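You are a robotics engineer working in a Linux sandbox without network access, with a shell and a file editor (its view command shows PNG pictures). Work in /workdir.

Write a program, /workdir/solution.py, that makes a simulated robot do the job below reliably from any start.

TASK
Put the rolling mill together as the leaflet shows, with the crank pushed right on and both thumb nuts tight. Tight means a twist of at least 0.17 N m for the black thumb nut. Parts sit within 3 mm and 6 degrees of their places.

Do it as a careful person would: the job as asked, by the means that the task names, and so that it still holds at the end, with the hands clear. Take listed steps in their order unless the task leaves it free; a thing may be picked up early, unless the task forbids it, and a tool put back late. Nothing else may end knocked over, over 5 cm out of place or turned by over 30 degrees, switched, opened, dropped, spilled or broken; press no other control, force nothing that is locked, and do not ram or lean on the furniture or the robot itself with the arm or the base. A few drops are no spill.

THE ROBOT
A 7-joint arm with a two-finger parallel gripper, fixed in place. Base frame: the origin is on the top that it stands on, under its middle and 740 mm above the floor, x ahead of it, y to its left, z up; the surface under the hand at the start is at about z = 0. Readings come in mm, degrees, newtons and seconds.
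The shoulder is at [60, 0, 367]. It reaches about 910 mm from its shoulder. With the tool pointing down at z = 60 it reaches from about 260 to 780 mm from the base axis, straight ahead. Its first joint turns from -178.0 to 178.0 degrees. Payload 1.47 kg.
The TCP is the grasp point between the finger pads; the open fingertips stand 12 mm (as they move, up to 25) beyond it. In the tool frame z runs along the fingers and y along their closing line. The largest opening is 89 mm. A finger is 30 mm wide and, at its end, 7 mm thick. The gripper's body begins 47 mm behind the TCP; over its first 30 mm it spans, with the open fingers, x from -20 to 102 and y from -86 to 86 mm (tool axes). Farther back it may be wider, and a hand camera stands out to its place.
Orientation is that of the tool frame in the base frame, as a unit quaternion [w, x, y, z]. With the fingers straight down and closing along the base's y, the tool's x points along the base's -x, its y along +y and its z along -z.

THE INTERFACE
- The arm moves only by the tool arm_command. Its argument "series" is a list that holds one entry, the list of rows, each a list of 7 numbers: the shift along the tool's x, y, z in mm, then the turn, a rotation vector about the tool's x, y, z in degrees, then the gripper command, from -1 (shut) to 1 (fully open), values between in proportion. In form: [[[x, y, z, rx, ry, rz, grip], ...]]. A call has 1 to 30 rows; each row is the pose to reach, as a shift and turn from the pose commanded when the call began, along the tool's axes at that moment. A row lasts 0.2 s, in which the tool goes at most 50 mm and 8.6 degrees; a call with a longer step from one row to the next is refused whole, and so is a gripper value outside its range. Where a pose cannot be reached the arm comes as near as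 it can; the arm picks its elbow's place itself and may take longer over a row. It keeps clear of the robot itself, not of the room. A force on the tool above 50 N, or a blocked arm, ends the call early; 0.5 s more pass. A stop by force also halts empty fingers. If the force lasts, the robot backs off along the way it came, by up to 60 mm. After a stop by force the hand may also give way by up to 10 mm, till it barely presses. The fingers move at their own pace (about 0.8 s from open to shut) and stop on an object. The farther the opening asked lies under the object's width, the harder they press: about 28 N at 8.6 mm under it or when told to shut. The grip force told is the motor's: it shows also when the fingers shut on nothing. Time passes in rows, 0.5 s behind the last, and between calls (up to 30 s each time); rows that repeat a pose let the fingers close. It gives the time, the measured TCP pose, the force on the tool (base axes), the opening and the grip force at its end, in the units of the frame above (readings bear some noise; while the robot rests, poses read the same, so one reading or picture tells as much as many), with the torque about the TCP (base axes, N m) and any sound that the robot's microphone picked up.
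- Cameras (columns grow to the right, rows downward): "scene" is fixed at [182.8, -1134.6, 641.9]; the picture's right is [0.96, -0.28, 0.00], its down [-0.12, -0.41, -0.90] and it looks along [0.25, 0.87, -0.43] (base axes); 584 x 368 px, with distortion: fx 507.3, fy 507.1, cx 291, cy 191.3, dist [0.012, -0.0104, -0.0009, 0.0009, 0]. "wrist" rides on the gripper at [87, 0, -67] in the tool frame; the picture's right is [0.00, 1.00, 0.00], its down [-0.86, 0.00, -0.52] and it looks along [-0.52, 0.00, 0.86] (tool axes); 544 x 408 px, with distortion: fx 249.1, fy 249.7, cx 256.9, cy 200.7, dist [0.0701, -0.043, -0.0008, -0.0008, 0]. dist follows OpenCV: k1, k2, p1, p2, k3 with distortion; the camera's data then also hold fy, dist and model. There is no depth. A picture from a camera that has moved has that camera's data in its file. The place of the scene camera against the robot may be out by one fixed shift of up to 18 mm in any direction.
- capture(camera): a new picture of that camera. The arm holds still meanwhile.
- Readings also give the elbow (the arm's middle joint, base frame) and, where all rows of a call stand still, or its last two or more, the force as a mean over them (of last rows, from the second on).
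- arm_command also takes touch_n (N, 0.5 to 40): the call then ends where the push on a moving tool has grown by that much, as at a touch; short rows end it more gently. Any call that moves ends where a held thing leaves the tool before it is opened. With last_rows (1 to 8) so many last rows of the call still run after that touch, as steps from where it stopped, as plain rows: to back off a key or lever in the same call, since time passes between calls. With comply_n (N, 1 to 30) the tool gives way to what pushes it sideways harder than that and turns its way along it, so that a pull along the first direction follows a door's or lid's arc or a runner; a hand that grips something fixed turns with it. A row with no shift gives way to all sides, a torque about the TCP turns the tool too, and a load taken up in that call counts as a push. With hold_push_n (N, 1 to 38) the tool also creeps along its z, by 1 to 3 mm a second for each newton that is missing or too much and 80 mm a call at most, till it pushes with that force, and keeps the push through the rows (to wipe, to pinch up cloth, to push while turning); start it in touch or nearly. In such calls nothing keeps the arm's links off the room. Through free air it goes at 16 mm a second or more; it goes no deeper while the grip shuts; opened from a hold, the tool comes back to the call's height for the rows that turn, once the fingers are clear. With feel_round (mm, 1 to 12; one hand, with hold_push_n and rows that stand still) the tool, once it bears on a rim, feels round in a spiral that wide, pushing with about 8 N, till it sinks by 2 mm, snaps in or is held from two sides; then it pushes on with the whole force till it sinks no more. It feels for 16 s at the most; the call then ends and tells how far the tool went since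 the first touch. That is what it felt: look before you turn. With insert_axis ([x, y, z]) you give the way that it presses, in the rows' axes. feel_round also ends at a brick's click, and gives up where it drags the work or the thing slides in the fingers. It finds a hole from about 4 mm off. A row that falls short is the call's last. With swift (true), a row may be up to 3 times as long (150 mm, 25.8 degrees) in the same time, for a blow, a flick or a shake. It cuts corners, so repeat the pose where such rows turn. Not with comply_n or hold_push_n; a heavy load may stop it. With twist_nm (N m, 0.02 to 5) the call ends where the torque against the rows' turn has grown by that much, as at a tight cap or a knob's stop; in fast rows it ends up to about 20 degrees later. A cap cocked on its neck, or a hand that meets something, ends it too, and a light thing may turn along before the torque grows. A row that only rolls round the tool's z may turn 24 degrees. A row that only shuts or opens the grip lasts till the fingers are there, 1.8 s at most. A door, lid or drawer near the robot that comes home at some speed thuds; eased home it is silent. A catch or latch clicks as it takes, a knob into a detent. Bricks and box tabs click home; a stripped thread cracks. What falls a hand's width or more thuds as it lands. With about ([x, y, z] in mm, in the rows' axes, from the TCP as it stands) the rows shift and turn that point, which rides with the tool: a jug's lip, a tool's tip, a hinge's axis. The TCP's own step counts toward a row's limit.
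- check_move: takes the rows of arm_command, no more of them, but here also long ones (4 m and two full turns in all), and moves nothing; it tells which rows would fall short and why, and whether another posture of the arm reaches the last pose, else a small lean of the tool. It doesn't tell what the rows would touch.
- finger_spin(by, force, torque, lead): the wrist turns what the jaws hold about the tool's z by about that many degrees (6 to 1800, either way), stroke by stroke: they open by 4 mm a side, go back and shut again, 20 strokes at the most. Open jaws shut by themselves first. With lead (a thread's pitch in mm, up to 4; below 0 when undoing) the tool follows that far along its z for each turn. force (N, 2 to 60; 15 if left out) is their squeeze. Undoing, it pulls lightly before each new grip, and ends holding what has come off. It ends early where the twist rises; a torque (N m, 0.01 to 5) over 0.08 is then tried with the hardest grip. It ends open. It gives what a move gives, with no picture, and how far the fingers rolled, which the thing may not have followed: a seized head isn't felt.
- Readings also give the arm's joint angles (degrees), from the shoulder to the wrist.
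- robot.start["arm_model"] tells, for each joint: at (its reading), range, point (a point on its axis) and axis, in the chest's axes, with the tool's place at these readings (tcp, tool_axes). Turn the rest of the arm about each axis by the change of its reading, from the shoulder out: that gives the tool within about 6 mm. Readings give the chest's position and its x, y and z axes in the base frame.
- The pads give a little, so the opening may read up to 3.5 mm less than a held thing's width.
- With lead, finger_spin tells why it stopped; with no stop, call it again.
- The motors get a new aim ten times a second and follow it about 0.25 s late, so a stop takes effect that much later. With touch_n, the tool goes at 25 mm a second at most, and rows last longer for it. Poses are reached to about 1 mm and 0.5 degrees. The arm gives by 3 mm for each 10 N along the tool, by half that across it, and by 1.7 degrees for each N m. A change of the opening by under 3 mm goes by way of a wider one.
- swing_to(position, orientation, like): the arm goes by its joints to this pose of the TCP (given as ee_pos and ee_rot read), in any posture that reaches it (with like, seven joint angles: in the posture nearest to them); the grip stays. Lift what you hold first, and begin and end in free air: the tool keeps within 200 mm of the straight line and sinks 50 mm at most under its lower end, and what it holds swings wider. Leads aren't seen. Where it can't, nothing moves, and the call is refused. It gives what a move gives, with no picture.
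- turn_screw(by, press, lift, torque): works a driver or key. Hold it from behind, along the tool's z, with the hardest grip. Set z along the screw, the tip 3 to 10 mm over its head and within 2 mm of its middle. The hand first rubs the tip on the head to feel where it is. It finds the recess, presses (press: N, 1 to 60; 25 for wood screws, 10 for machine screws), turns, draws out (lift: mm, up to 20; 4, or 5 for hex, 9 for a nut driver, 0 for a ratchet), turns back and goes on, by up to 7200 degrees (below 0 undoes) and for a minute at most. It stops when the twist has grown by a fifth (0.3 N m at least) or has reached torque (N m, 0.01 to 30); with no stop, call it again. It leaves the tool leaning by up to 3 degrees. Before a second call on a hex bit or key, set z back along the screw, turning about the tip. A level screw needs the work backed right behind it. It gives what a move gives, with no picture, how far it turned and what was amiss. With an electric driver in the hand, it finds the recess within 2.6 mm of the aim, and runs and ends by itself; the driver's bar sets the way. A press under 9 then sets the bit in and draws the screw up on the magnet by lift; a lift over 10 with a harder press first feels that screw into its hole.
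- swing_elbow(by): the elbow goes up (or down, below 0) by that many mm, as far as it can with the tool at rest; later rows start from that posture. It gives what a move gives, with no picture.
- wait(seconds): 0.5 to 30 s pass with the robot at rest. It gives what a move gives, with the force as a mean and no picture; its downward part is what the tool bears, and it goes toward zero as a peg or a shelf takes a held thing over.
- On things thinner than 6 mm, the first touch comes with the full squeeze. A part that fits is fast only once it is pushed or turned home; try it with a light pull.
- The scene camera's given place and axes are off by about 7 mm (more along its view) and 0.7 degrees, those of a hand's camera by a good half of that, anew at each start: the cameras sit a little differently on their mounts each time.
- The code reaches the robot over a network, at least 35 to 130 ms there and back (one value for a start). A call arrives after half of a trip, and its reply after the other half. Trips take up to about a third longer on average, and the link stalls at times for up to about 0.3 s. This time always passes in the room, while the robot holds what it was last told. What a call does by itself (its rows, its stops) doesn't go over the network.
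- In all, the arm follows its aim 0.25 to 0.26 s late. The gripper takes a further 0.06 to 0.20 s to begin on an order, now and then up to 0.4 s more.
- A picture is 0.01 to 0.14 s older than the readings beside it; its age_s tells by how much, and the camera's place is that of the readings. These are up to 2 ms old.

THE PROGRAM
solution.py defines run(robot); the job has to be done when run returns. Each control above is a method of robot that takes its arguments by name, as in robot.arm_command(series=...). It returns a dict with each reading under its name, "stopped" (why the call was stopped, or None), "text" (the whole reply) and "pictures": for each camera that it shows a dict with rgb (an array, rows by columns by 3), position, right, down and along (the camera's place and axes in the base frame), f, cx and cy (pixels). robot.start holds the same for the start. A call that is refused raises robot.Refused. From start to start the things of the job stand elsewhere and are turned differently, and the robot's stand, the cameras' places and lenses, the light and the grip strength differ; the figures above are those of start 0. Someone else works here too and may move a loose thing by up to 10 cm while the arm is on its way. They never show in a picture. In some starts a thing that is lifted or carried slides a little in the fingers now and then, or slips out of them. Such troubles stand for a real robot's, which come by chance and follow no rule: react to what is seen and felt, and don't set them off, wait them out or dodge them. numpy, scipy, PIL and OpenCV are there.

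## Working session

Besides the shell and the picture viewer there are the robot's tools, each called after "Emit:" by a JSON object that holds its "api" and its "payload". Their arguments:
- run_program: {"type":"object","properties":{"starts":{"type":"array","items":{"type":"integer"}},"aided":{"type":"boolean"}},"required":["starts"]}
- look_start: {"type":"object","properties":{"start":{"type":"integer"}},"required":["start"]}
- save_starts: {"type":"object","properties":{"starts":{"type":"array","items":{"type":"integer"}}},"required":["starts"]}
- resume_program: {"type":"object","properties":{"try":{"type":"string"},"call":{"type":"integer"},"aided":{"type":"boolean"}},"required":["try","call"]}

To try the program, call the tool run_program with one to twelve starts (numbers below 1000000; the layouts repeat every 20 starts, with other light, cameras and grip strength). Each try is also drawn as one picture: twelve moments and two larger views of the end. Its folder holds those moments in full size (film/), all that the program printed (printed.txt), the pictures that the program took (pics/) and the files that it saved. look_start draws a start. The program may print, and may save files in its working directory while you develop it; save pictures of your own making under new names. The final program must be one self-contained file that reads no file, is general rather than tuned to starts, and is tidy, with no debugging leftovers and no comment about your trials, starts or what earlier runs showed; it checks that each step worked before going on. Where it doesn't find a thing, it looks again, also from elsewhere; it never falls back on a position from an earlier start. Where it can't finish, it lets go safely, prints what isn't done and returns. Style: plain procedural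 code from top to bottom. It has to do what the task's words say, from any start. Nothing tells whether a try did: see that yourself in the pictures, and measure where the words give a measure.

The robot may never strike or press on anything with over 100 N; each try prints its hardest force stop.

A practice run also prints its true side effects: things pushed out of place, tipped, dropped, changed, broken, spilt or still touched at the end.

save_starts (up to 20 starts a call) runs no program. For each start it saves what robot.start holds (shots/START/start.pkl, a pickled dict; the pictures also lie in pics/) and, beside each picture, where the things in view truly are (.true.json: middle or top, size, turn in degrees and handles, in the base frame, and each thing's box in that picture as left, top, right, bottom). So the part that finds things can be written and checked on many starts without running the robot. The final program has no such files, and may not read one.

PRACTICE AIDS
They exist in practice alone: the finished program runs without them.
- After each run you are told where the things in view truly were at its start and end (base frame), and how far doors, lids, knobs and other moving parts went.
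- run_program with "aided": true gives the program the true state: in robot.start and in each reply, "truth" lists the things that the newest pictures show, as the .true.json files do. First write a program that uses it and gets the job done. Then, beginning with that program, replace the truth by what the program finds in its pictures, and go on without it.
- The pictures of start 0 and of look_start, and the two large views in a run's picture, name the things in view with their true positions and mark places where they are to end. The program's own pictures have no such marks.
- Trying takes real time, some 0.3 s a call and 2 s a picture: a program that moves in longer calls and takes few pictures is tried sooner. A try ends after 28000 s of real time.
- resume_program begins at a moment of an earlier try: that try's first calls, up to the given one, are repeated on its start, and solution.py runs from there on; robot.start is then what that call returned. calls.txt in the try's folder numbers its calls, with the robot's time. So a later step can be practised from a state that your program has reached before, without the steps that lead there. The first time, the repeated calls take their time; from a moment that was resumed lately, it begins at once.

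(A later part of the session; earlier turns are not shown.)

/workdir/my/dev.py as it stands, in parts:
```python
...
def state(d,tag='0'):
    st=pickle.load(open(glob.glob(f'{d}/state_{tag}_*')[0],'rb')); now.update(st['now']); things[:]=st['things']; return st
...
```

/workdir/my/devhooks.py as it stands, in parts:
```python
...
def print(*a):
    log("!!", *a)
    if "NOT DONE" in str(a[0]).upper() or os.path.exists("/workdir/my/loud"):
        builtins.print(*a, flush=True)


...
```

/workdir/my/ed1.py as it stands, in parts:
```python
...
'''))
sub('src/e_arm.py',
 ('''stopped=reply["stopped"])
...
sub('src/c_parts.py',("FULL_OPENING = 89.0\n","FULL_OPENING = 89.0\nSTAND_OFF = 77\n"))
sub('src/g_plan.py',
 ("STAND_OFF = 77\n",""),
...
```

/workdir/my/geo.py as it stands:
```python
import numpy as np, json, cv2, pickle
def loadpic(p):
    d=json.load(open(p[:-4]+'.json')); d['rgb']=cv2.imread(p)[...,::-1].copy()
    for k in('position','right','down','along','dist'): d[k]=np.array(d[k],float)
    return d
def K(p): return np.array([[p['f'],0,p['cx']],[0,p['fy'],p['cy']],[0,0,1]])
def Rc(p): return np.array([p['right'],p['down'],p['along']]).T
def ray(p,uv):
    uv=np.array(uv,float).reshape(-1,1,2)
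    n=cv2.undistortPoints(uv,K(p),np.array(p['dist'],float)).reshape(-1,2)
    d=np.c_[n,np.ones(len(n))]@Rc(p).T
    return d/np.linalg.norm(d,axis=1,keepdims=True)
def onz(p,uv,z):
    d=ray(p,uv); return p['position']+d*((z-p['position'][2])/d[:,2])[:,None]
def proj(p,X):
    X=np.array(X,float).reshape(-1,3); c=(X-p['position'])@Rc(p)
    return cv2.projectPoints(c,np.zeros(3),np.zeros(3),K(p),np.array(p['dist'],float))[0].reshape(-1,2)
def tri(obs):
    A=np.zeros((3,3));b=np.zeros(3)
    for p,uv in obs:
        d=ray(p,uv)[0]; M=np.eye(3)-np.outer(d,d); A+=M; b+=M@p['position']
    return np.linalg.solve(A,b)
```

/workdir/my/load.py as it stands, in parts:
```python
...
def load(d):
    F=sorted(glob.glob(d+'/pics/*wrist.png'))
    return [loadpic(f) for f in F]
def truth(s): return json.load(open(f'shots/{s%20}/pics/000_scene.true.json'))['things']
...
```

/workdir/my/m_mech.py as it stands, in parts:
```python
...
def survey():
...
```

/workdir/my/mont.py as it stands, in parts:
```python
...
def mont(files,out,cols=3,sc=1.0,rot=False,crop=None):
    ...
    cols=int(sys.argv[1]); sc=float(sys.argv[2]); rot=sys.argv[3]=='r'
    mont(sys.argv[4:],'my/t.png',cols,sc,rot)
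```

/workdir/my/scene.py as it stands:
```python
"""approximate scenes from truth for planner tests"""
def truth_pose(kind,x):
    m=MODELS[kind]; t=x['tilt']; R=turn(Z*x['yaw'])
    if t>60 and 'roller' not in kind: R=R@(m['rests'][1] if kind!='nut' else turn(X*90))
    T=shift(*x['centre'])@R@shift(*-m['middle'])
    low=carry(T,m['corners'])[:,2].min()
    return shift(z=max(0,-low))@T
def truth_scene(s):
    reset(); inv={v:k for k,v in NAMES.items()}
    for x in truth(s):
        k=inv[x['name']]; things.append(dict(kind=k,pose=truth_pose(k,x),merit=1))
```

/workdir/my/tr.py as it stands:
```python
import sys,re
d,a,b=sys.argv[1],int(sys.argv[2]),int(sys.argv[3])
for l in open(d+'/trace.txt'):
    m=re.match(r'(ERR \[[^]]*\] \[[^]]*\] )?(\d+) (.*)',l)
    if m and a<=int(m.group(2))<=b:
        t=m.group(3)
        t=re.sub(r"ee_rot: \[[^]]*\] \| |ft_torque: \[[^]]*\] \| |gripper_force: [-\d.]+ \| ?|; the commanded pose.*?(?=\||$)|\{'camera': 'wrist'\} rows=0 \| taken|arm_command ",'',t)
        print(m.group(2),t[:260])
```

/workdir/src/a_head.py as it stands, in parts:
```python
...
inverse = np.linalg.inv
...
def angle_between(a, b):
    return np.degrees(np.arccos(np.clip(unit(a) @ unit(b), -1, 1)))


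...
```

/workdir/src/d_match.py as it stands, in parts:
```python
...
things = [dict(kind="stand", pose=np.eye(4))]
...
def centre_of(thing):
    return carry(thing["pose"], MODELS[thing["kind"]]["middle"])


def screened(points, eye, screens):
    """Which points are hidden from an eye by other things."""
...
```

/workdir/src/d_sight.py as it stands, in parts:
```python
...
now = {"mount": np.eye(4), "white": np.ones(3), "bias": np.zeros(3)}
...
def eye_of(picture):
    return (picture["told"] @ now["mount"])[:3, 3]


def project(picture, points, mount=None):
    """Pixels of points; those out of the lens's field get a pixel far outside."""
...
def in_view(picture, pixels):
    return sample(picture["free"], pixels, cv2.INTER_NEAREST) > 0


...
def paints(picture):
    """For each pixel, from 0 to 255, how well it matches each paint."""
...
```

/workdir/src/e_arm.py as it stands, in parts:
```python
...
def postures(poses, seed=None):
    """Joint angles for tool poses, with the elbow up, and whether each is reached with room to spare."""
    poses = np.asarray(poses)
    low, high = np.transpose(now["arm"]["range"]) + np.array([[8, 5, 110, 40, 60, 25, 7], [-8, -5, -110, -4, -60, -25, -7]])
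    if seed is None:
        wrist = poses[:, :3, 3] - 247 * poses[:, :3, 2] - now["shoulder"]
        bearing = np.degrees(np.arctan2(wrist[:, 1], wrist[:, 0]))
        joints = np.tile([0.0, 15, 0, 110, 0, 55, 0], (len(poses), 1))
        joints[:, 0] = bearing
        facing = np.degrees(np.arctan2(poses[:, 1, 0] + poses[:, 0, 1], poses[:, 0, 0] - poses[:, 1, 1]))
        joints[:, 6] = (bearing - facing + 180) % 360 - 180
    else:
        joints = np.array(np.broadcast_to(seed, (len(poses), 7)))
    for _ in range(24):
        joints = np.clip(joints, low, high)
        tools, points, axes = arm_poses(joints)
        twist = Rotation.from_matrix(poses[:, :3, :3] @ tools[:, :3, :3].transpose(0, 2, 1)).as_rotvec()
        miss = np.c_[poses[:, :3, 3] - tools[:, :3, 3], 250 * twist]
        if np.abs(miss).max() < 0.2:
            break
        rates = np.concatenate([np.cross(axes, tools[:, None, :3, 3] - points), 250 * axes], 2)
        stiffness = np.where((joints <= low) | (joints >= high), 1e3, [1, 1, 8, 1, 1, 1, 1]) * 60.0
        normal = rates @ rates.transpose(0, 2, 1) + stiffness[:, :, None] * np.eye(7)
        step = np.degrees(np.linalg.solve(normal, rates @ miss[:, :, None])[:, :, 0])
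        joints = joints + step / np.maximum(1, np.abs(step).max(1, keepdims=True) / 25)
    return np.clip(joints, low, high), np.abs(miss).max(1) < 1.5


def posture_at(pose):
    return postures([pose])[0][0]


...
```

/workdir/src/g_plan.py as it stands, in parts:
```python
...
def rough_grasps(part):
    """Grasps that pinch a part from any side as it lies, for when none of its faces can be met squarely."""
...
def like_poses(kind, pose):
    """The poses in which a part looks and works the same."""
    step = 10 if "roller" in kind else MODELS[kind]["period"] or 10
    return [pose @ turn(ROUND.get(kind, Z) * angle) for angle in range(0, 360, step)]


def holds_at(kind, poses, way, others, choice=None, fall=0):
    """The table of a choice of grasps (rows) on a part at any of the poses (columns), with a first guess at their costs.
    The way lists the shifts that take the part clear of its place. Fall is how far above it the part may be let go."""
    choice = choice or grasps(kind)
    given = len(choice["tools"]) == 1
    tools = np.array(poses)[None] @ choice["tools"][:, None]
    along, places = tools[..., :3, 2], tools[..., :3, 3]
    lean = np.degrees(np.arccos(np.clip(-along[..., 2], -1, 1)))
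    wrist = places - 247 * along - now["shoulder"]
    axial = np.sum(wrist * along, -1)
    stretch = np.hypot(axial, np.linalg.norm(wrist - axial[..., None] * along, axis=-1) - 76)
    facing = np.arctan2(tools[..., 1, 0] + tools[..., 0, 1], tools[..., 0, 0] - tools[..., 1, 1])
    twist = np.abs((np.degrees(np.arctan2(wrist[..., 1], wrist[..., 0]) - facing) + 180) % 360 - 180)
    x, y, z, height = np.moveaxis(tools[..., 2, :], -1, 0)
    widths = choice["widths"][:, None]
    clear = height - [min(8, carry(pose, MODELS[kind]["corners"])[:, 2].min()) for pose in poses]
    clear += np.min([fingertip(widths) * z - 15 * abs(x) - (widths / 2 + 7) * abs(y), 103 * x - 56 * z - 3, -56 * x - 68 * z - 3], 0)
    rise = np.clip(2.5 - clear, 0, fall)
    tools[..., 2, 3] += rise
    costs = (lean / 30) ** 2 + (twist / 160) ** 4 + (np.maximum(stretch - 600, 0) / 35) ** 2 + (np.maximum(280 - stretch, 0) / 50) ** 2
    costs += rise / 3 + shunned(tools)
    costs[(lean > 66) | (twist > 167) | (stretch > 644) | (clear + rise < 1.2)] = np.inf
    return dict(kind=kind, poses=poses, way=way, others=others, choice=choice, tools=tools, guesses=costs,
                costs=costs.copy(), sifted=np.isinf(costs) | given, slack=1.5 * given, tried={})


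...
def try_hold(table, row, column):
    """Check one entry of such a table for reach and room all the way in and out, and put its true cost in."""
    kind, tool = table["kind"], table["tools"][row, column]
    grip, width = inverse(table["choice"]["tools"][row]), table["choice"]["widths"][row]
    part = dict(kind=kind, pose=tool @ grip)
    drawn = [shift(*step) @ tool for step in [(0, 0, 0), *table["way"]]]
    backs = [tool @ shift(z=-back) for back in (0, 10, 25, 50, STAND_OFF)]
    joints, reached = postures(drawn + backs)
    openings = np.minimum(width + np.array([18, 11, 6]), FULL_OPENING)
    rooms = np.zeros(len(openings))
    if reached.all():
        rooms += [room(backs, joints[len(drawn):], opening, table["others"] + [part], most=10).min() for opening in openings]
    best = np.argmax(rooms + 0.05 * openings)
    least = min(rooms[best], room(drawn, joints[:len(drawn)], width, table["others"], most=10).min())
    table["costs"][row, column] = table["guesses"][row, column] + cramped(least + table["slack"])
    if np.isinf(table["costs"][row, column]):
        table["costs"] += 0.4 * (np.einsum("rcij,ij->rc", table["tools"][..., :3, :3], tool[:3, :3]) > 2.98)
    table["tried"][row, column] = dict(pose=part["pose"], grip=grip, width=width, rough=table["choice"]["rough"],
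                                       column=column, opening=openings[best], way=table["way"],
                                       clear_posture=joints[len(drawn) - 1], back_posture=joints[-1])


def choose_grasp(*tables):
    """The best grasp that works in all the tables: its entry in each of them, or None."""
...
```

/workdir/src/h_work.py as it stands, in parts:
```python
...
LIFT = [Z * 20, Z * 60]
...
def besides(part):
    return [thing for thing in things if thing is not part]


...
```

```bash
cd /workdir && find runs -name "survey.pkl" | head; find runs -name pics | head; ls my; du -sh runs/* | sort -h | tail -5; df -h /workdir | tail -1; cat src/d_sight.py; sed -n 1,200p src/d_match.py
```

```text
runs/023_start0/survey.pkl
runs/023_start3/survey.pkl
runs/023_start5/survey.pkl
runs/023_start13/survey.pkl
runs/023_start10/survey.pkl
runs/023_start4/survey.pkl
runs/002_start1/pics
P5.pkl
P5b.pkl
ba.py
brief.sh
build.sh
c1.py
c2.py
c3.py
c4.py
c5.py
c6.py
col.sh
d5.py
d6.py
d_frame.py
d_parts.py
dev.py
devhooks.py
e1.py
e2.py
e3.py
e4.py
e5.py
ed1.py
ed2.py
ed3.py
ed4.py
ed5.py
ed6.py
ed7.py
el.py
final.py
fitdim.py
fixeasel.py
g1.py
g2.py
g3.py
g4.py
geo.py
h1.py
h2.py
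h3.py
h4.py
i13.py
i13b.py
i13c.py
i13d.py
i13e.py
i_exp.py
k1.py
k2.py
k3.py
k4.py
l1.py
lint.py
load.py
m_collect.py
m_exp.py
m_mech.py
m_survey.py
m_swing.py
mc.py
meas.py
mlib.py
mock.py
mont.py
mont0.png
mont1.png
mont2.png
notes.py
o1.txt
p1.py
p2.py
p3.py
pieces
q.py
r1.py
r2.py
scene.py
show.py
src_v1
sub.py
summ.py
summ2.py
t.png
t2.png
t3.png
t4.png
t_ik.py
tj.py
tr.py
v1.py
v2.py
v3.py
v4.py
v5.py
v6.py
v7.py
w1.py
w2.py
w3.py
w4.py
w5.py
w6.py
w7.py
w8.py
w9.py
x1.py
213M	runs/026_start40
220M	runs/025_start39
223M	runs/018_start11
229M	runs/026_start41
289M	runs/023_start3
/dev/vda        252G  6.4G   75G   8% /


# ---------------------------------------------------------------- pictures

now = {"mount": np.eye(4), "white": np.ones(3), "bias": np.zeros(3)}


def make_picture(raw, gap):
    """A picture of the hand camera, with a mask of what the fingers leave free."""
    told = shift(*raw["position"])
    told[:3, :3] = Rotation.from_matrix(np.transpose([raw["right"], raw["down"], raw["along"]])).as_matrix()
    picture = dict(rgb=raw["rgb"], told=told, focus=np.array([raw["f"], raw.get("fy", raw["f"])]),
                   centre=np.array([raw["cx"], raw["cy"]]), dist=np.array(raw.get("dist", np.zeros(5))))
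    covered = np.zeros(raw["rgb"].shape[:2], np.uint8)
    for solid in finger_solids(gap) + PALM[:1]:
        seen = carry(inverse(LENS_ON_TOOL @ now["mount"]), solid["corners"])
        pixels = seen[:, :2] / np.maximum(seen[:, 2:], 8) * picture["focus"] + picture["centre"]
        cv2.fillConvexPoly(covered, cv2.convexHull(pixels.astype(np.int32)), 1)
    covered[int(picture["centre"][1] + 0.7 * picture["focus"][1]):] = 1
    picture["free"] = cv2.erode(1 - cv2.dilate(covered, np.ones((25, 25))), np.ones((7, 7)), borderValue=0)
    return picture


def eye_of(picture):
    return (picture["told"] @ now["mount"])[:3, 3]


def project(picture, points, mount=None):
    """Pixels of points; those out of the lens's field get a pixel far outside."""
    seen = carry(inverse(picture["told"] @ (now["mount"] if mount is None else mount)), points)
    depth = np.maximum(seen[..., 2], 1e-3)
    x, y = seen[..., 0] / depth, seen[..., 1] / depth
    k1, k2, p1, p2, k3 = picture["dist"]
    r = x * x + y * y
    scale = 1 + r * (k1 + r * (k2 + r * k3)) + 2 * (p1 * y + p2 * x)
    pixels = np.stack([x * scale + p2 * r, y * scale + p1 * r], -1) * picture["focus"] + picture["centre"]
    return np.where(r[..., None] < 2.3, pixels, -1e4)


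def sample(image, pixels, how=cv2.INTER_LINEAR):
    """An image's values at an array of pixels; zero outside it."""
    grid = pixels.astype(np.float32).reshape(-1, pixels.shape[-2], 2)
    return cv2.remap(image, grid, None, how).reshape(pixels.shape[:-1] + image.shape[2:])


def in_view(picture, pixels):
    return sample(picture["free"], pixels, cv2.INTER_NEAREST) > 0


def white_of(pictures):
    """The colour in which the camera shows the arm's white base."""
    spots = np.array([now["shoulder"] + (0, y, z) for y in (-10, 0, 10) for z in range(-230, -140, 10)])
    colours = np.vstack([sample(p["rgb"] * p["free"][..., None], project(p, spots)) for p in pictures]).astype(float)
    colours = colours[(colours.min(1) > 100) & (colours.max(1) < 250) & (colours.min(1) > 0.7 * colours.max(1))]
    return np.median(colours / colours[:, 1:2], 0) if len(colours) else np.ones(3)


PAINTS = ("plain", "blue", "yellow", "red", "bronze", "dark")


def paints(picture):
    """For each pixel, from 0 to 255, how well it matches each paint."""
    def above(value, low, high):
        return np.clip((value - low) / (high - low), 0, 1)

    if "paints" not in picture:
        rgb = cv2.GaussianBlur(picture["rgb"], (0, 0), 0.7).astype(np.float32) / now["white"].astype(np.float32) + 6
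        r, g, b = cv2.split(rgb)
        warm, ruddy, golden = (r - b) / (r + b), (r - g) / (r + g), (g - b) / (g + b)
        light = rgb.max(2)
        around = cv2.resize(cv2.medianBlur(picture["rgb"][::4, ::4], 21), light.shape[::-1]) / now["white"] + 6
        on_wood = above((around[..., 0] - around[..., 2]) / (around[..., 0] + around[..., 2]) - warm, 0.1, 0.17)
        layers = [above(warm, 0.17, 0.11), above(warm, -0.1, -0.18),
                  above(golden, 0.2, 0.3) * above(ruddy - 0.2 * golden, 0.12, 0.06) * above(light, 50, 80),
                  above(ruddy, 0.27, 0.37) * above(golden, 0.18, 0.1), above(warm, 0.36, 0.48) * above(ruddy, 0.08, 0.13) * above(golden, 0.12, 0.2),
                  np.maximum(above(light / around.max(2), 0.85, 0.6), 0.8 * on_wood) * above(warm, 0.16, 0.08) * above(warm, -0.24, -0.16)]
        picture["paints"] = (255 * np.dstack(layers)).astype(np.uint8)
    return picture["paints"]


# ---------------------------------------------------------------- matching

things = [dict(kind="stand", pose=np.eye(4))]


def shades(picture):
    if "shades" not in picture:
        picture["shades"] = cv2.GaussianBlur((picture["rgb"] / np.float32(255)) ** np.float32(0.8), (0, 0), 0.6)
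    return picture["shades"]


def grain(picture):
    """The direction of the edge at each pixel, as a complex number of twice its angle; near 0 where there is none."""
    if "grain" not in picture:
        slope = (cv2.Sobel(shades(picture), -1, 1, 0) + 1j * cv2.Sobel(shades(picture), -1, 0, 1)) / 8
        field = (slope ** 2).sum(2) / ((np.abs(slope) ** 2).sum(2) + 0.03 ** 2)
        picture["grain"] = (field * picture["free"]).astype(np.complex64)
    return picture["grain"]


def centre_of(thing):
    return carry(thing["pose"], MODELS[thing["kind"]]["middle"])


def screened(points, eye, screens):
    """Which points are hidden from an eye by other things."""
    behind = np.zeros(len(points), bool)
    for thing in screens:
        model, back = MODELS[thing["kind"]], inverse(thing["pose"])
        rays, to_thing = unit(points - eye), centre_of(thing) - eye
        near = np.flatnonzero(to_thing @ to_thing - (rays @ to_thing) ** 2 < model["radius"] ** 2)
        if len(near):
            behind[near] |= hidden(model["solids"], carry(back, points[near]), carry(back, eye))
    return behind


def outline(model, pose, picture, most, screens=()):
    """Some of the model's edge points that a picture shows, their pixels, and the way across each edge."""
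    eye = eye_of(picture)
    local = carry(inverse(pose), eye) - model["middle"]
    span = np.linalg.norm(local)
    key = (*np.round(local / span * 12).tolist(), round(np.log(span) * 4))
    if key not in model["sights"]:
        model["sights"][key] = edges_in_sight(model, local + model["middle"]).astype(np.int16)
    seen = model["sights"][key]
    seen = seen[np.linspace(0, len(seen) - 1, min(most, len(seen))).astype(int)]
    points = carry(pose, model["points"][seen])
    pixels, ahead = project(picture, np.stack([points, points + model["tangents"][seen] @ pose[:3, :3].T]))
    keep = in_view(picture, pixels) & ~screened(points, eye, screens) & (np.abs(ahead - pixels).max(1) * span > 60)
    return model["points"][seen[keep]], pixels[keep], unit(ahead - pixels)[keep, ::-1] * (1, -1), keep.mean()


def nearest_edges(picture, pixels, across, spread):
    """How far along each given direction the nearest clear edge lies, and how clear it is."""
    steps = np.arange(-2 * spread - 2, 2 * spread + 2.01, 0.5)
    line = pixels[:, None] + steps[:, None] * across[:, None]
    before, profile, after = [sample(shades(picture), line + k * across[:, None, ::-1] * (1, -1), cv2.INTER_CUBIC)
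                              for k in (-1, 0, 1)]
    profile = (before + profile + after) / 3
    slope = np.linalg.norm(profile[:, 2:] - profile[:, :-2], axis=2)
    slope *= slope > 0.6 * np.linalg.norm(after - before, axis=2)[:, 1:-1]
    a, b, c = slope[:, :-2], slope[:, 1:-1], slope[:, 2:]
    merit = ((b >= a) & (b > c)) * np.minimum(b, 0.15) * np.exp(-0.5 * (steps[2:-2] / spread) ** 2)
    best = merit.argmax(1)
    a, b, c, merit = (v[np.arange(len(pixels)), best] for v in (a, b, c, merit))
    offset = steps[2:-2][best] + 0.25 * (a - c) / np.minimum(a - 2 * b + c, -1e-9)
    return offset * (merit > 0), np.clip((b - 0.015) / 0.05, 0, 1) * (merit > 0)


LOOSE = np.array([20, 20, 20, 15, 15, 15.0])
ON_TABLE = np.array([20, 20, 0, 0, 0, 15.0])


def refine(kind, pose, pictures, play=LOOSE, spreads=(2.5, 1.5, 1, 1), screens=(), calibrate=False, most=300, axes=np.eye(3)):
    """Draw a model's edges onto those of the pictures. Play is how far the pose may give, along and
    about the axes; with calibrate the camera's seat on the hand gives too."""
    model = MODELS[kind]
    play = np.r_[play, np.array([8, 8, 8, 1, 1, 1.0]) * calibrate]
    free, gone = np.flatnonzero(play), np.zeros(12)

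    def changed(step):
        middle = carry(pose, model["middle"])
        return (shift(*(middle + axes @ step[:3])) @ turn(axes @ step[3:6]) @ shift(*-middle) @ pose,
                now["mount"] @ shift(*step[6:9]) @ turn(step[9:]))

    for spread in spreads:
        trials = [changed(0.1 * np.eye(12)[k]) for k in free]
        rates, offsets, weights = [np.zeros((0, len(free)))], [[]], [[]]
        for picture in pictures:
            points, pixels, across, _ = outline(model, pose, picture, most, screens)
            if len(points) > 5:
                offset, clear = nearest_edges(picture, pixels, across, spread)
                moved = np.array([project(picture, carry(p, points), m) for p, m in trials])
                rates.append(10 * np.sum((moved - pixels) * across, 2).T)
                offsets.append(offset)
                weights.append(clear)
        rates, offsets, weights = np.vstack(rates), np.concatenate(offsets), np.concatenate(weights)
        step, pull = np.zeros(12), 4 / play[free] ** 2
        for k in range(6):
            trust = weights / (1 + ((offsets - rates @ step[free]) / (spread * max(0.5, 1.1 - 0.2 * k))) ** 2)
            step[free] = np.linalg.solve(rates.T @ (rates * trust[:, None]) + np.diag(pull + 0.05),
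                                         rates.T @ (trust * offsets) - pull * gone[free])
        pose, now["mount"] = changed(step)
        gone += step
    return pose


def agreement(kind, pose, pictures, screens=(), least=0.6):
    """The share of a model's edges that the pictures bear out, from 0 to 1; less if they show under a least part of it."""
    found, total = 0, 0
    for picture in pictures:
        points, pixels, across, share = outline(MODELS[kind], pose, picture, 300, screens)
        if len(points) > 5:
            offset, clear = nearest_edges(picture, pixels, across, 1)
            found += share * np.mean(clear * np.exp(-0.5 * (offset / 0.8) ** 2))
            total += share
    return found / max(total, least)


def proof(kind, pose, pictures, screens, bar=0.35):
    """How much of the pictures a model explains: each patch along its edges counts once, by how far its match lies above a bar."""
    model, total = MODELS[kind], 0
    for picture in pictures:
        points, pixels, across, _ = outline(model, pose, picture, 1500, screens)
        if len(points) > 5:
            offset, clear = nearest_edges(picture, pixels, across, 1)
            match = clear * np.exp(-0.5 * offset ** 2)
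            size = max(2, 2 * picture["focus"][0] / np.linalg.norm(eye_of(picture) - carry(pose, model["middle"])))
            patches, order = np.round((pixels + across * (offset * (match > 0.3))[:, None]) / size), np.argsort(-match)
            total += size * np.sum(match[order][np.unique(patches[order], axis=0, return_index=True)[1]] - bar)
    return total


def yellow_within(kind, pose, pictures):
    """By how many pixels the yellow ones outnumber the others within a model's silhouette."""
    total = 0
    for picture in pictures:
        mask = np.zeros_like(picture["free"])
        for solid in MODELS[kind]["solids"]:
            corners = np.round(16 * project(picture, carry(pose, solid["corners"]))).astype(np.int32)
            cv2.fillConvexPoly(mask, cv2.convexHull(corners), 1, shift=4)
        layers = paints(picture)[mask & picture["free"] > 0][:, [PAINTS.index("yellow"), PAINTS.index("bronze")]]
        total += np.sum(np.minimum(layers.sum(1) / 255, 1) - 0.5)
    return total


def search(kind, place, pictures, rests, floors, reach, pitch):
    """The best pose for each way to lie, among all turns and shifts that bring the model's paint near a place."""
    model = MODELS[kind]
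    spot, grid = model["core"].mean(0), np.arange(-reach, reach + 0.1, pitch)
    arm = np.linalg.norm((model["corners"] - spot)[:, :2], axis=1).max()
    blurs = [max(0.1, 0.4 * pitch * p["focus"][0] / np.linalg.norm(eye_of(p) - place) - 0.5) for p in pictures]
    fields = [cv2.GaussianBlur(np.dstack([grain(p).real, grain(p).imag]), (0, 0), blur).view(np.complex64)[..., 0]
              for p, blur in zip(pictures, blurs)]
    results = []
    for rest in rests:
        rest = shift(z=-carry(rest, model["corners"])[:, 2].min()) @ rest
        misses = np.abs(floors + carry(rest, spot)[2] - place[2])
        feet = floors[misses < misses.min() + 25]
        shifts = np.array(list(itertools.product(grid, grid, feet - feet[0])))
        rest = shift(*-carry(rest, spot)[:2], feet[0]) @ rest
        period = model["period"] if abs(rest[2, 2]) > 0.999 else 360
        yaws = np.linspace(0, period, int(np.radians(period) * max(arm, 25) / pitch / 1.6) + 1, endpoint=False)
        poses = [shift(*place[:2]) @ turn(Z * yaw) @ rest for yaw in yaws]
        scores = np.zeros((len(poses), len(shifts)), np.float32)
        for picture, field in zip(pictures, fields):
            middle = carry(poses[0], spot)
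            moves = np.round(project(picture, middle + shifts) - project(picture, middle)).astype(int) @ (1, field.shape[1])
            for k, pose in enumerate(poses):
                _, pixels, across, share = outline(model, pose, picture, 70)
                if len(pixels):
                    cells = np.round(pixels).astype(int) @ (1, field.shape[1])
                    wanted = ((across @ (1, -1j)) ** 2).astype(np.complex64)
                    scores[k] += (field.take(moves[:, None] + cells, mode="clip") @ wanted).real * share / len(cells)
        k, j = np.unravel_index(scores.argmax(), scores.shape)
        results.append((scores[k, j] / len(pictures), shift(*shifts[j]) @ poses[k]))
    return sorted(results, key=lambda result: -result[0])


def best_views(pictures, point, count, screens=()):
    """The nearest pictures in which a point is in plain view."""
    around = point + np.array([(0, 0, 0), (15, 0, 0), (-15, 0, 0), (0, 15, 0), (0, -15, 0)])
    clear = [p for p in pictures if np.mean(in_view(p, project(p, around)) & ~screened(around, eye_of(p), screens)) > 0.7]
    return sorted(clear, key=lambda p: np.linalg.norm(eye_of(p) - point))[:count]


def vote(pictures, middle, reach, height, pitch, screens=()):
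    """A level grid of points and, for each paint, how well all the pictures that see a point agree on it."""
    steps = np.arange(-reach, reach + 0.1, pitch)
    grid = np.stack(np.meshgrid(middle[0] + steps, middle[1] + steps, height, indexing="ij"), -1)[:, :, 0]
    total, count = np.zeros(grid.shape[:2] + (len(PAINTS),)), np.zeros(grid.shape[:2])
    for picture in pictures:
        pixels = project(picture, grid)
        seen = in_view(picture, pixels)
        seen[seen] = ~screened(grid[seen], eye_of(picture), screens)
        total += sample(paints(picture), pixels, cv2.INTER_NEAREST) * seen[..., None] / 255
        count += seen
    return grid, total / np.maximum(count, min(len(pictures), 2.5))[..., None]
```

Emit:
{"api": "look_start", "payload": {"start": 40}}

```text
clock: 0.0
ee_pos: [457.1, 275.8, 278.8]
ee_rot: [0.0, 0.0, 1.0, 0.0]
ft_force: [-0.5, 0.7, -0.1]
ft_torque: [0.02, -0.01, 0.02]
finger_gap: 88.9
gripper_force: 0.0
joint angles: [18.3, 5.8, 17.0, 118.6, -2.0, 55.9, -143.7]
elbow: [131.1, 39.7, 654.6]
chest position: [0.0, -0.1, 367.1]
chest axes: [[1.0, 0.0, 0.0], [0.0, 1.0, 0.0], [0.0, 0.0, 1.0]]
pictures: runs/027_start40/pics/000_scene.png, runs/027_start40/pics/000_wrist.png
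```

View /workdir/runs/027_start40/pics/000_scene.png

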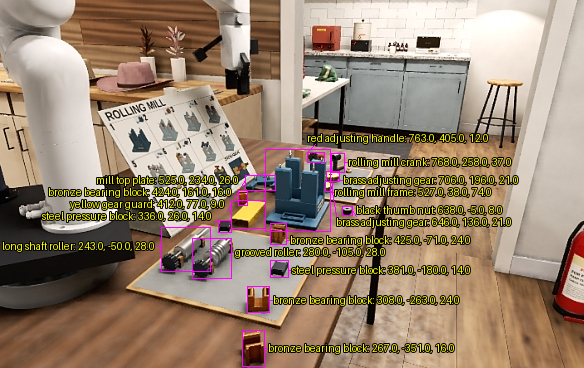

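```bash
cd /workdir && cat my/w8.py; cat my/load.py; ls -la runs/023_start0/survey.pkl; python3 my/tr.py runs/026_start40 438 510 | grep -v capture | cut -c1-130 | head -50; cat src/c_parts.py | sed -n 60,109p
```

```text
exec(open('my/dev.py').read())
for d,kind in (('runs/025_start20','handle'),('runs/025_start38','handle'),('runs/023_start4','crank'),('runs/025_start36','bearing')):
    v=pickle.load(open(d+'/survey.pkl','rb')); P=v['pictures']; state(d)
    for S in (P[1:8],):
        print(d,[(round(float(t["merit"]), 2), centre_of(t).round().tolist()) for t in leads_for(kind,S)])
import sys,glob,pickle,json,time
sys.path.insert(0,'/workdir/my')
import numpy as np, cv2
from geo import loadpic
from mont import mont
def survey_dir(s): return 'runs/011_start0' if s==0 else f'runs/012_start{s}'
def load(d):
    F=sorted(glob.glob(d+'/pics/*wrist.png'))
    return [loadpic(f) for f in F]
def truth(s): return json.load(open(f'shots/{s%20}/pics/000_scene.true.json'))['things']
def start(s): return pickle.load(open(f'shots/{s%20}/start.pkl','rb'))
-rw-r--r-- 1 agent agent 14213322 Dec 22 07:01 runs/023_start0/survey.pkl
439 swing_to {'position': [173.4710324435008, -352.2809784135674, 321.6528017424696], 'orientation': [np.float64(-9.57884834439237
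441 swing_to {'position': [311.47708424762703, -270.99010597273724, 321.7053742195838], 'orientation': [np.float64(-2.244172770957
443 swing_to {'position': [402.3139287477514, -138.8910000197862, 321.72932919649946], 'orientation': [np.float64(-3.4240689967068
445 swing_to {'position': [428.756858516044, 19.074963336637726, 321.7330399886033], 'orientation': [np.float64(4.441637008218614e
447 swing_to {'position': [385.96115138742493, 173.45871412599612, 321.746717335612], 'orientation': [np.float64(5.248635955693093
449 swing_to {'position': [281.865350039312, 295.24594077739977, 321.74945147821285], 'orientation': [np.float64(5.806807644519952
451 swing_to {'position': [136.13354337207136, 361.6655882680757, 321.7095447751933], 'orientation': [np.float64(6.089690279223573
453 {} rows=1 | clock: 1013.1 | ee_pos: [135.5, 361.5, 321.5] | ft_force: [0.7, 0.1, 0.6] | mean force: [0.07, -0.11, 0.03] | fing
454 swing_to {'position': [567.0089259872939, 309.9396161220122, 297.217301457538], 'orientation': [np.float64(-0.0133314738912046
455 swing_to {'position': [812.8149504062845, -77.26018790966017, 189.70704490408642], 'orientation': [np.float64(0.12312963716973
456 {} rows=3 | clock: 1019.1 | ee_pos: [839.9, -76.4, 91.3] | ft_force: [0.0, 0.6, -0.2] | finger_gap: 88.8 | joint angles: [19.9
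458 {} rows=3 | clock: 1020.7 | ee_pos: [812.6, -77.5, 189.5] | ft_force: [-0.9, -0.2, 0.1] | finger_gap: 88.8 | joint angles: [6.
459 swing_to {'position': [806.072487354934, -102.26824665588195, 105.8662576393961], 'orientation': [np.float64(-0.04632661863597
460 swing_to {'position': [826.7125659043593, -153.17102190361877, 89.15466135453558], 'orientation': [np.float64(-0.0923503373225
462 {} rows=3 | clock: 1030.2 | ee_pos: [802.4, -144.7, 190.1] | ft_force: [0.4, 1.2, -0.3] | finger_gap: 88.8 | joint angles: [-1
463 swing_to {'position': [636.6857579099086, 387.76059712674476, 261.73520779325565], 'orientation': [np.float64(-0.2055019220218
464 swing_to {'position': [264.3883577879824, 563.5398916363263, 321.6681372895197], 'orientation': [np.float64(5.015859645267623e
466 swing_to {'position': [444.9585301423131, 459.34579241090165, 321.7051135031957], 'orientation': [np.float64(5.549534652183772
468 swing_to {'position': [578.9495124607425, 299.7016630936161, 321.72801636342786], 'orientation': [np.float64(5.914589856893348
470 swing_to {'position': [650.1816940079242, 103.96191255133698, 321.79562548022545], 'orientation': [np.float64(6.09993324172810
472 swing_to {'position': [650.127761021035, -104.53800083541046, 321.7547668542091], 'orientation': [np.float64(6.099933241728101
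474 swing_to {'position': [578.863718348552, -300.40497589278317, 321.7856818588395], 'orientation': [np.float64(5.914589856893348
476 swing_to {'position': [444.92884476281347, -460.0029069493596, 321.78739982230485], 'orientation': [np.float64(5.5495346521837
478 swing_to {'position': [264.52567579098354, -564.1042603417045, 321.74104054682505], 'orientation': [np.float64(5.0158596452676
480 swing_to {'position': [173.61788373099935, -352.18710067223503, 321.71439689620775], 'orientation': [np.float64(-9.57884834439
482 swing_to {'position': [311.611250182993, -270.9015401681999, 321.79060003546965], 'orientation': [np.float64(-2.24417277095744
484 swing_to {'position': [402.31871185083025, -138.87899825908931, 321.790482973132], 'orientation': [np.float64(-3.4240689967068
486 swing_to {'position': [428.7561618320121, 19.113608354312905, 321.8109045615668], 'orientation': [np.float64(4.441637008218614
488 swing_to {'position': [385.94772881967185, 173.52886084110403, 321.7821944443639], 'orientation': [np.float64(5.24863595569309
490 swing_to {'position': [281.89261342131886, 295.31188743792126, 321.7634729509031], 'orientation': [np.float64(5.80680764451995
492 swing_to {'position': [136.14649084838703, 361.7039437285696, 321.7708245109259], 'orientation': [np.float64(6.089690279223573
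494 swing_to {'position': [264.3791487753573, 563.6236268071224, 321.81956648200924], 'orientation': [np.float64(5.015859645267623
496 swing_to {'position': [444.87516259272536, 459.4106509478446, 321.8428153442869], 'orientation': [np.float64(5.549534652183772
498 swing_to {'position': [578.7677865473806, 299.7066188117598, 321.6796035964311], 'orientation': [np.float64(5.914589856893348e
500 swing_to {'position': [650.0196769118955, 103.86941698247618, 321.68524305292624], 'orientation': [np.float64(6.09993324172810
502 swing_to {'position': [650.0182716501088, -104.51242953341509, 321.7209849557191], 'orientation': [np.float64(6.09993324172810
504 swing_to {'position': [578.760350414584, -300.31921760559516, 321.72911489550967], 'orientation': [np.float64(5.91458985689334
506 swing_to {'position': [444.8428807990017, -459.86378555379434, 321.7304621381676], 'orientation': [np.float64(5.54953465218377
508 swing_to {'position': [264.3305179760119, -564.1112846729084, 321.72179156119694], 'orientation': [np.float64(5.01585964526762
510 swing_to {'position': [196.27831086762018, -376.0621840195514, 359.74013310747654], 'orientation': [np.float64(5.0174008544089
    return {
        "frame": make_model(frame_solids(), spacing=3, paint="blue", painted=15),
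        "stand": make_model(stand, spacing=5),
        "leaflet": make_model([loft([oblong(-210, 210, 0, 4, 4), oblong(-210, 210, 150, 154, 268)])], spacing=6),
        "easel": make_model([easel], spacing=6),
        "roller tray": make_model([box(-130, 130, -145, 145, 0, 8)] + cradles, [box(-123, 123, -138, 138, 0, 8)], spacing=4),
        "gear tray": make_model([box(-135, 135, -145, 145, 0, 8)] + rests, [box(-128, 128, -138, 138, 0, 8)], spacing=4),
        "plate": make_model(plate, plate_holes, spacing=2, paint="blue", painted=3, period=180, falls=[turn(X * 165), on_x[0]]),
        "guard": make_model(guard, spacing=2, paint="yellow", painted=4, falls=on_x + on_y + [over]),
        "gear": make_model([rod("z", 0, 0, [(0, 24), (10, 24)], 36)], [rod("z", 0, 0, [(0, 4.3), (10, 4.3)], 12)],
                           cog(24, 22.6, 25.5), paint="yellow", period=15),
        "handle": make_model(tee + [rod("z", 0, 0, [(0, 16), (10, 16)])], (), tee + cog(16, 14.6, 17.5),
                             paint="red", period=180, falls=[turn(X * 103)]),
        "long roller": make_model(roller_solids(80, [(-27, 27)]), paint="dark"),
        "long shaft": make_model([rod("x", 0, 0, [(56, 5.9), (80, 5.9)], 12)]),
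        "grooved roller": make_model(roller_solids(52, lands), paint="dark"),
        "crank": make_model(crank, bores, paint="dark", falls=[turn(X * 96 * a) for a in BOTH] + [turn(Y * -80)]),
        "bearing": make_model(bearing_solids(), paint="bronze", painted=3, period=180, falls=[on_x[0], on_y[0], over]),
        "pressure block": make_model([box(-11.85, 11.85, -12.9, 12.9, 0, 12)] + flanges(12), paint="dark", period=180,
                                     falls=[on_x[0], on_y[0]]),
        "nut": make_model(nut, [rod("z", 0, 0, [(5, 3), (15, 3)], 12)], paint="dark", period=0,
                          falls=[turn(Y * 50), on_x[0], over]),
    }


MODELS = make_models()


def fingertip(gap):
    """How far the fingertips stand beyond the TCP."""
    return np.sqrt(55 ** 2 - (gap / 2 - 9) ** 2) - 30


def finger_solids(gap):
    tip, side = fingertip(gap), gap / 2
    solids = []
    for b in BOTH:
        solids += [loft([oblong(-15, 15, side * b, (side + thick) * b, tip - back) for thick, back in ((7, 0), (13, 17), (13, 38))]),
                   loft([oblong(-17, 17, side * b, (side + 14) * b, tip - 38), oblong(-19, 19, side * b, (side + 42) * b, tip - 61),
                         oblong(-19, 19, 0, 58 * b, -100)])]
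    return solids


PALM = [loft([oblong(-20, 20, -50, 50, -47), oblong(-34, 34, -50, 50, -110)]), box(58, 103, -23, 23, -115, -56),
        box(-56, -30, -22, 22, -118, -68), box(-40, 62, -42, 42, -190, -108)]


@functools.cache
def hand_model(gap):
    return make_model(finger_solids(gap) + PALM, spacing=1.6)
```

```bash
cd /workdir && export OMP_NUM_THREADS=1 OPENBLAS_NUM_THREADS=1 && cat > my/w9.py <<'EOF'
exec(open('my/dev.py').read())
d='runs/023_start0'
v=pickle.load(open(d+'/survey.pkl','rb')); P=v['pictures']; state(d)
now['mount']=v['mount']; now['white']=v['white']
c=np.array([763,405,12.]); ims=[]
for k,p in enumerate(P):
    uv=project(p,c[None]); ok=in_view(p,uv)[0]; scr=[t['kind'] for t in things if screened(c[None],eye_of(p),[t])[0]]
    print(k,eye_of(p).round(),uv.round(),ok,scr)
    u,w=uv[0].astype(int)
    if 0<=u<544 and 0<=w<408:
        pad=cv2.copyMakeBorder(np.hstack([p['rgb'][...,::-1]]),40,40,40,40,0); pp=cv2.copyMakeBorder(paints(p)[...,3],40,40,40,40,0)
        im=np.vstack([pad[w:w+80,u:u+80],np.dstack([pp[w:w+80,u:u+80]]*3)]); im=cv2.resize(im,None,fx=2.5,fy=2.5,interpolation=cv2.INTER_CUBIC); cv2.putText(im,str(k),(3,12),0,.5,(0,255,0),1); ims.append(im)
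mont(ims,'my/t.png',6)
print([(t['kind'],centre_of(t).round().tolist()) for t in things])
EOF
python3 my/w9.py
```

```text
0 [ 330. -192.  414.] [[-10000. -10000.]] False []
1 [ 100. -375.  388.] [[434. 384.]] False []
2 [ 255. -323.  388.] [[318. 385.]] False []
3 [ 373. -207.  385.] [[207. 359.]] True []
4 [431. -59. 385.] [[ 92. 289.]] False []
5 [422. 106. 387.] [[-42. 129.]] False []
6 [342. 245. 386.] [[-10000. -10000.]] False []
7 [213. 342. 388.] [[-10000. -10000.]] False []
8 [642. -22. 295.] [[-10000. -10000.]] False []
9 [583. 148. 295.] [[-10000. -10000.]] False []
10 [415.  91. 294.] [[579. 206.]] False []
11 [476. -77. 295.] [[281.  23.]] True []
12 [ 247. -266.  284.] [[326. -45.]] False ['frame']
13 [ 475. -115.  279.] [[-10000. -10000.]] False []
14 [795. 112. 280.] [[105. 234.]] False []
15 [703. 378. 279.] [[323.  -6.]] False []
[('stand', [0.0, 45.0, 350.0]), ('frame', [527.0, 39.0, 74.0]), ('easel', [310.0, 252.0, 135.0]), ('roller tray', [309.0, -124.0, 15.0]), ('gear tray', [678.0, 225.0, 40.0]), ('nut', [775.0, 146.0, 16.0]), ('nut', [638.0, -5.0, 8.0]), ('bearing', [425.0, -71.0, 23.0]), ('pressure block', [382.0, -180.0, 14.0]), ('bearing', [424.0, 161.0, 16.0]), ('pressure block', [337.0, 26.0, 14.0]), ('bearing', [309.0, -263.0, 24.0]), ('gear', [706.0, 196.0, 21.0]), ('gear', [646.0, 136.0, 21.0]), ('crank', [767.0, 258.0, 37.0]), ('long roller', [243.0, -49.0, 28.0]), ('grooved roller', [280.0, -105.0, 28.0]), ('bearing', [267.0, -352.0, 15.0]), ('guard', [412.0, 77.0, 9.0]), ('plate', [526.0, 234.0, 22.0])]
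```

View /workdir/my/t.png

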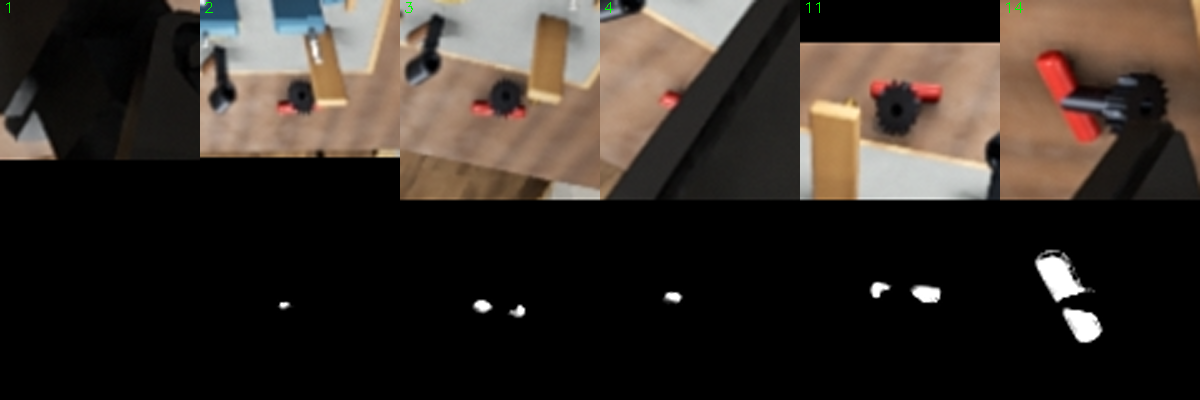

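```bash
cd /workdir && export OMP_NUM_THREADS=1 OPENBLAS_NUM_THREADS=1
cat > my/w10.py <<'EOF'
exec(open('my/dev.py').read())
for s in range(20):
    try: tr=truth(s)
    except Exception: continue
    f=[x for x in tr if 'frame' in x['name']][0]
    C=np.array([x['centre'] for x in tr]); r=np.hypot(C[:,0]-60,C[:,1]); az=np.degrees(np.arctan2(C[:,1],C[:,0]-60))
    print(s,np.round(f['centre'][:2]),np.abs(C-f['centre'])[:,:2].max().round(),'r',r.min().round(),r.max().round(),'az',az.min().round(),az.max().round(),'x',C[:,0].min().round(),C[:,0].max().round(),'y',C[:,1].min().round(),C[:,1].max().round(), tr[r.argmax()]['name'])
EOF
python3 my/w10.py
cat > my/w9.py <<'EOF'
exec(open('my/dev.py').read())
import re
for j4m,lim in ((40,644),(30,648),(27,649.5)):
    exec(open('src/e_arm.py').read().replace('[8, 5, 110, 40,',f'[8, 5, 110, {j4m},'))
    exec(open('src/g_plan.py').read().replace('stretch > 644',f'stretch > {lim}'))
    st=state('runs/026_start41','stuck'); part=things[-1]
    lying=holds_at('nut',like_poses('nut',part['pose']),LIFT,besides(part))
    print(j4m,lim,np.isfinite(lying['costs']).sum())
    h=choose_grasp(lying)
    if h: t=h[0]['pose']@inverse(h[0]['grip']); print(h[0]['cost'],angle_between(t[:3,2],-Z),h[0]['back_posture'].round(),posture_at(t).round())
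    rough=holds_at('nut',[part['pose']],LIFT,besides(part),rough_grasps(part)); print('rough',np.isfinite(rough['costs']).sum())
    h=choose_grasp(rough)
    if h: t=h[0]['pose']@inverse(h[0]['grip']); print(h[0]['cost'],angle_between(t[:3,2],-Z),h[0]['back_posture'].round(),posture_at(t).round())
EOF
python3 my/w9.py
```

```text
0 [527.  38.] 389.0 r 190.0 811.0 az -59.0 30.0 x 243.0 768.0 y -351.0 405.0 red adjusting handle
1 [414. 136.] 412.0 r 194.0 800.0 az -45.0 36.0 x 254.0 782.0 y -276.0 475.0 rolling mill crank
2 [525.  56.] 342.0 r 273.0 820.0 az -60.0 31.0 x 220.0 844.0 y -286.0 365.0 rolling mill crank
3 [513.  50.] 446.0 r 250.0 811.0 az -59.0 34.0 x 289.0 824.0 y -396.0 424.0 mill top plate
4 [586.  13.] 365.0 r 192.0 710.0 az -55.0 31.0 x 234.0 766.0 y -352.0 357.0 black thumb nut
5 [518. -30.] 438.0 r 140.0 717.0 az -66.0 35.0 x 158.0 669.0 y -342.0 408.0 red adjusting handle
6 [449. 122.] 384.0 r 194.0 781.0 az -40.0 32.0 x 254.0 771.0 y -262.0 416.0 rolling mill crank
7 [566. -20.] 434.0 r 283.0 825.0 az -58.0 23.0 x 252.0 854.0 y -454.0 312.0 rolling mill crank
8 [408. 129.] 393.0 r 162.0 785.0 az -53.0 27.0 x 219.0 801.0 y -253.0 353.0 red adjusting handle
9 [467.  97.] 419.0 r 205.0 786.0 az -57.0 30.0 x 219.0 837.0 y -322.0 361.0 black thumb nut
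10 [442. 138.] 392.0 r 162.0 772.0 az -53.0 31.0 x 219.0 763.0 y -254.0 363.0 red adjusting handle
11 [482.   2.] 399.0 r 235.0 753.0 az -58.0 24.0 x 264.0 776.0 y -397.0 301.0 red adjusting handle
12 [256. 412.] 490.0 r 213.0 816.0 az -14.0 75.0 x 201.0 507.0 y -78.0 788.0 rolling mill crank
13 [481.  45.] 371.0 r 240.0 753.0 az -57.0 30.0 x 273.0 773.0 y -326.0 354.0 rolling mill crank
14 [254. 395.] 454.0 r 199.0 751.0 az -9.0 83.0 x 140.0 501.0 y -59.0 735.0 rolling mill crank
15 [475. 105.] 443.0 r 192.0 788.0 az -58.0 28.0 x 197.0 792.0 y -338.0 309.0 rolling mill crank
16 [488. -32.] 403.0 r 223.0 730.0 az -67.0 24.0 x 155.0 790.0 y -435.0 291.0 red adjusting handle
18 [549.  31.] 418.0 r 230.0 797.0 az -52.0 27.0 x 289.0 802.0 y -387.0 301.0 red adjusting handle
19 [509.  25.] 385.0 r 186.0 843.0 az -56.0 37.0 x 215.0 855.0 y -229.0 410.0 red adjusting handle
40 644 0
rough 0
30 648 30
9.607259778934303 61.914872668862856 [  -1.   72.   30.   65.  111.   11. -151.] [ 11. 100.  45.  27.  37.   8. -92.]
rough 5
11.575700786136881 60.00000000006614 [  37.   70.  -21.   65. -108.   15.  141.] [ 31. 100. -44.  27. -29.   9.  85.]
27 649.5 54
8.544304757062578 51.478031310800034 [ 19.  69.   3.  78.   0. -18.  -2.] [21. 98.  2. 28.  1.  3. -2.]
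rough 15
9.849326440536432 60.00000000006614 [   3.   71.   22.   65.   99.   16. -136.] [ 11. 101.  41.  24.  31.  14. -86.]
```

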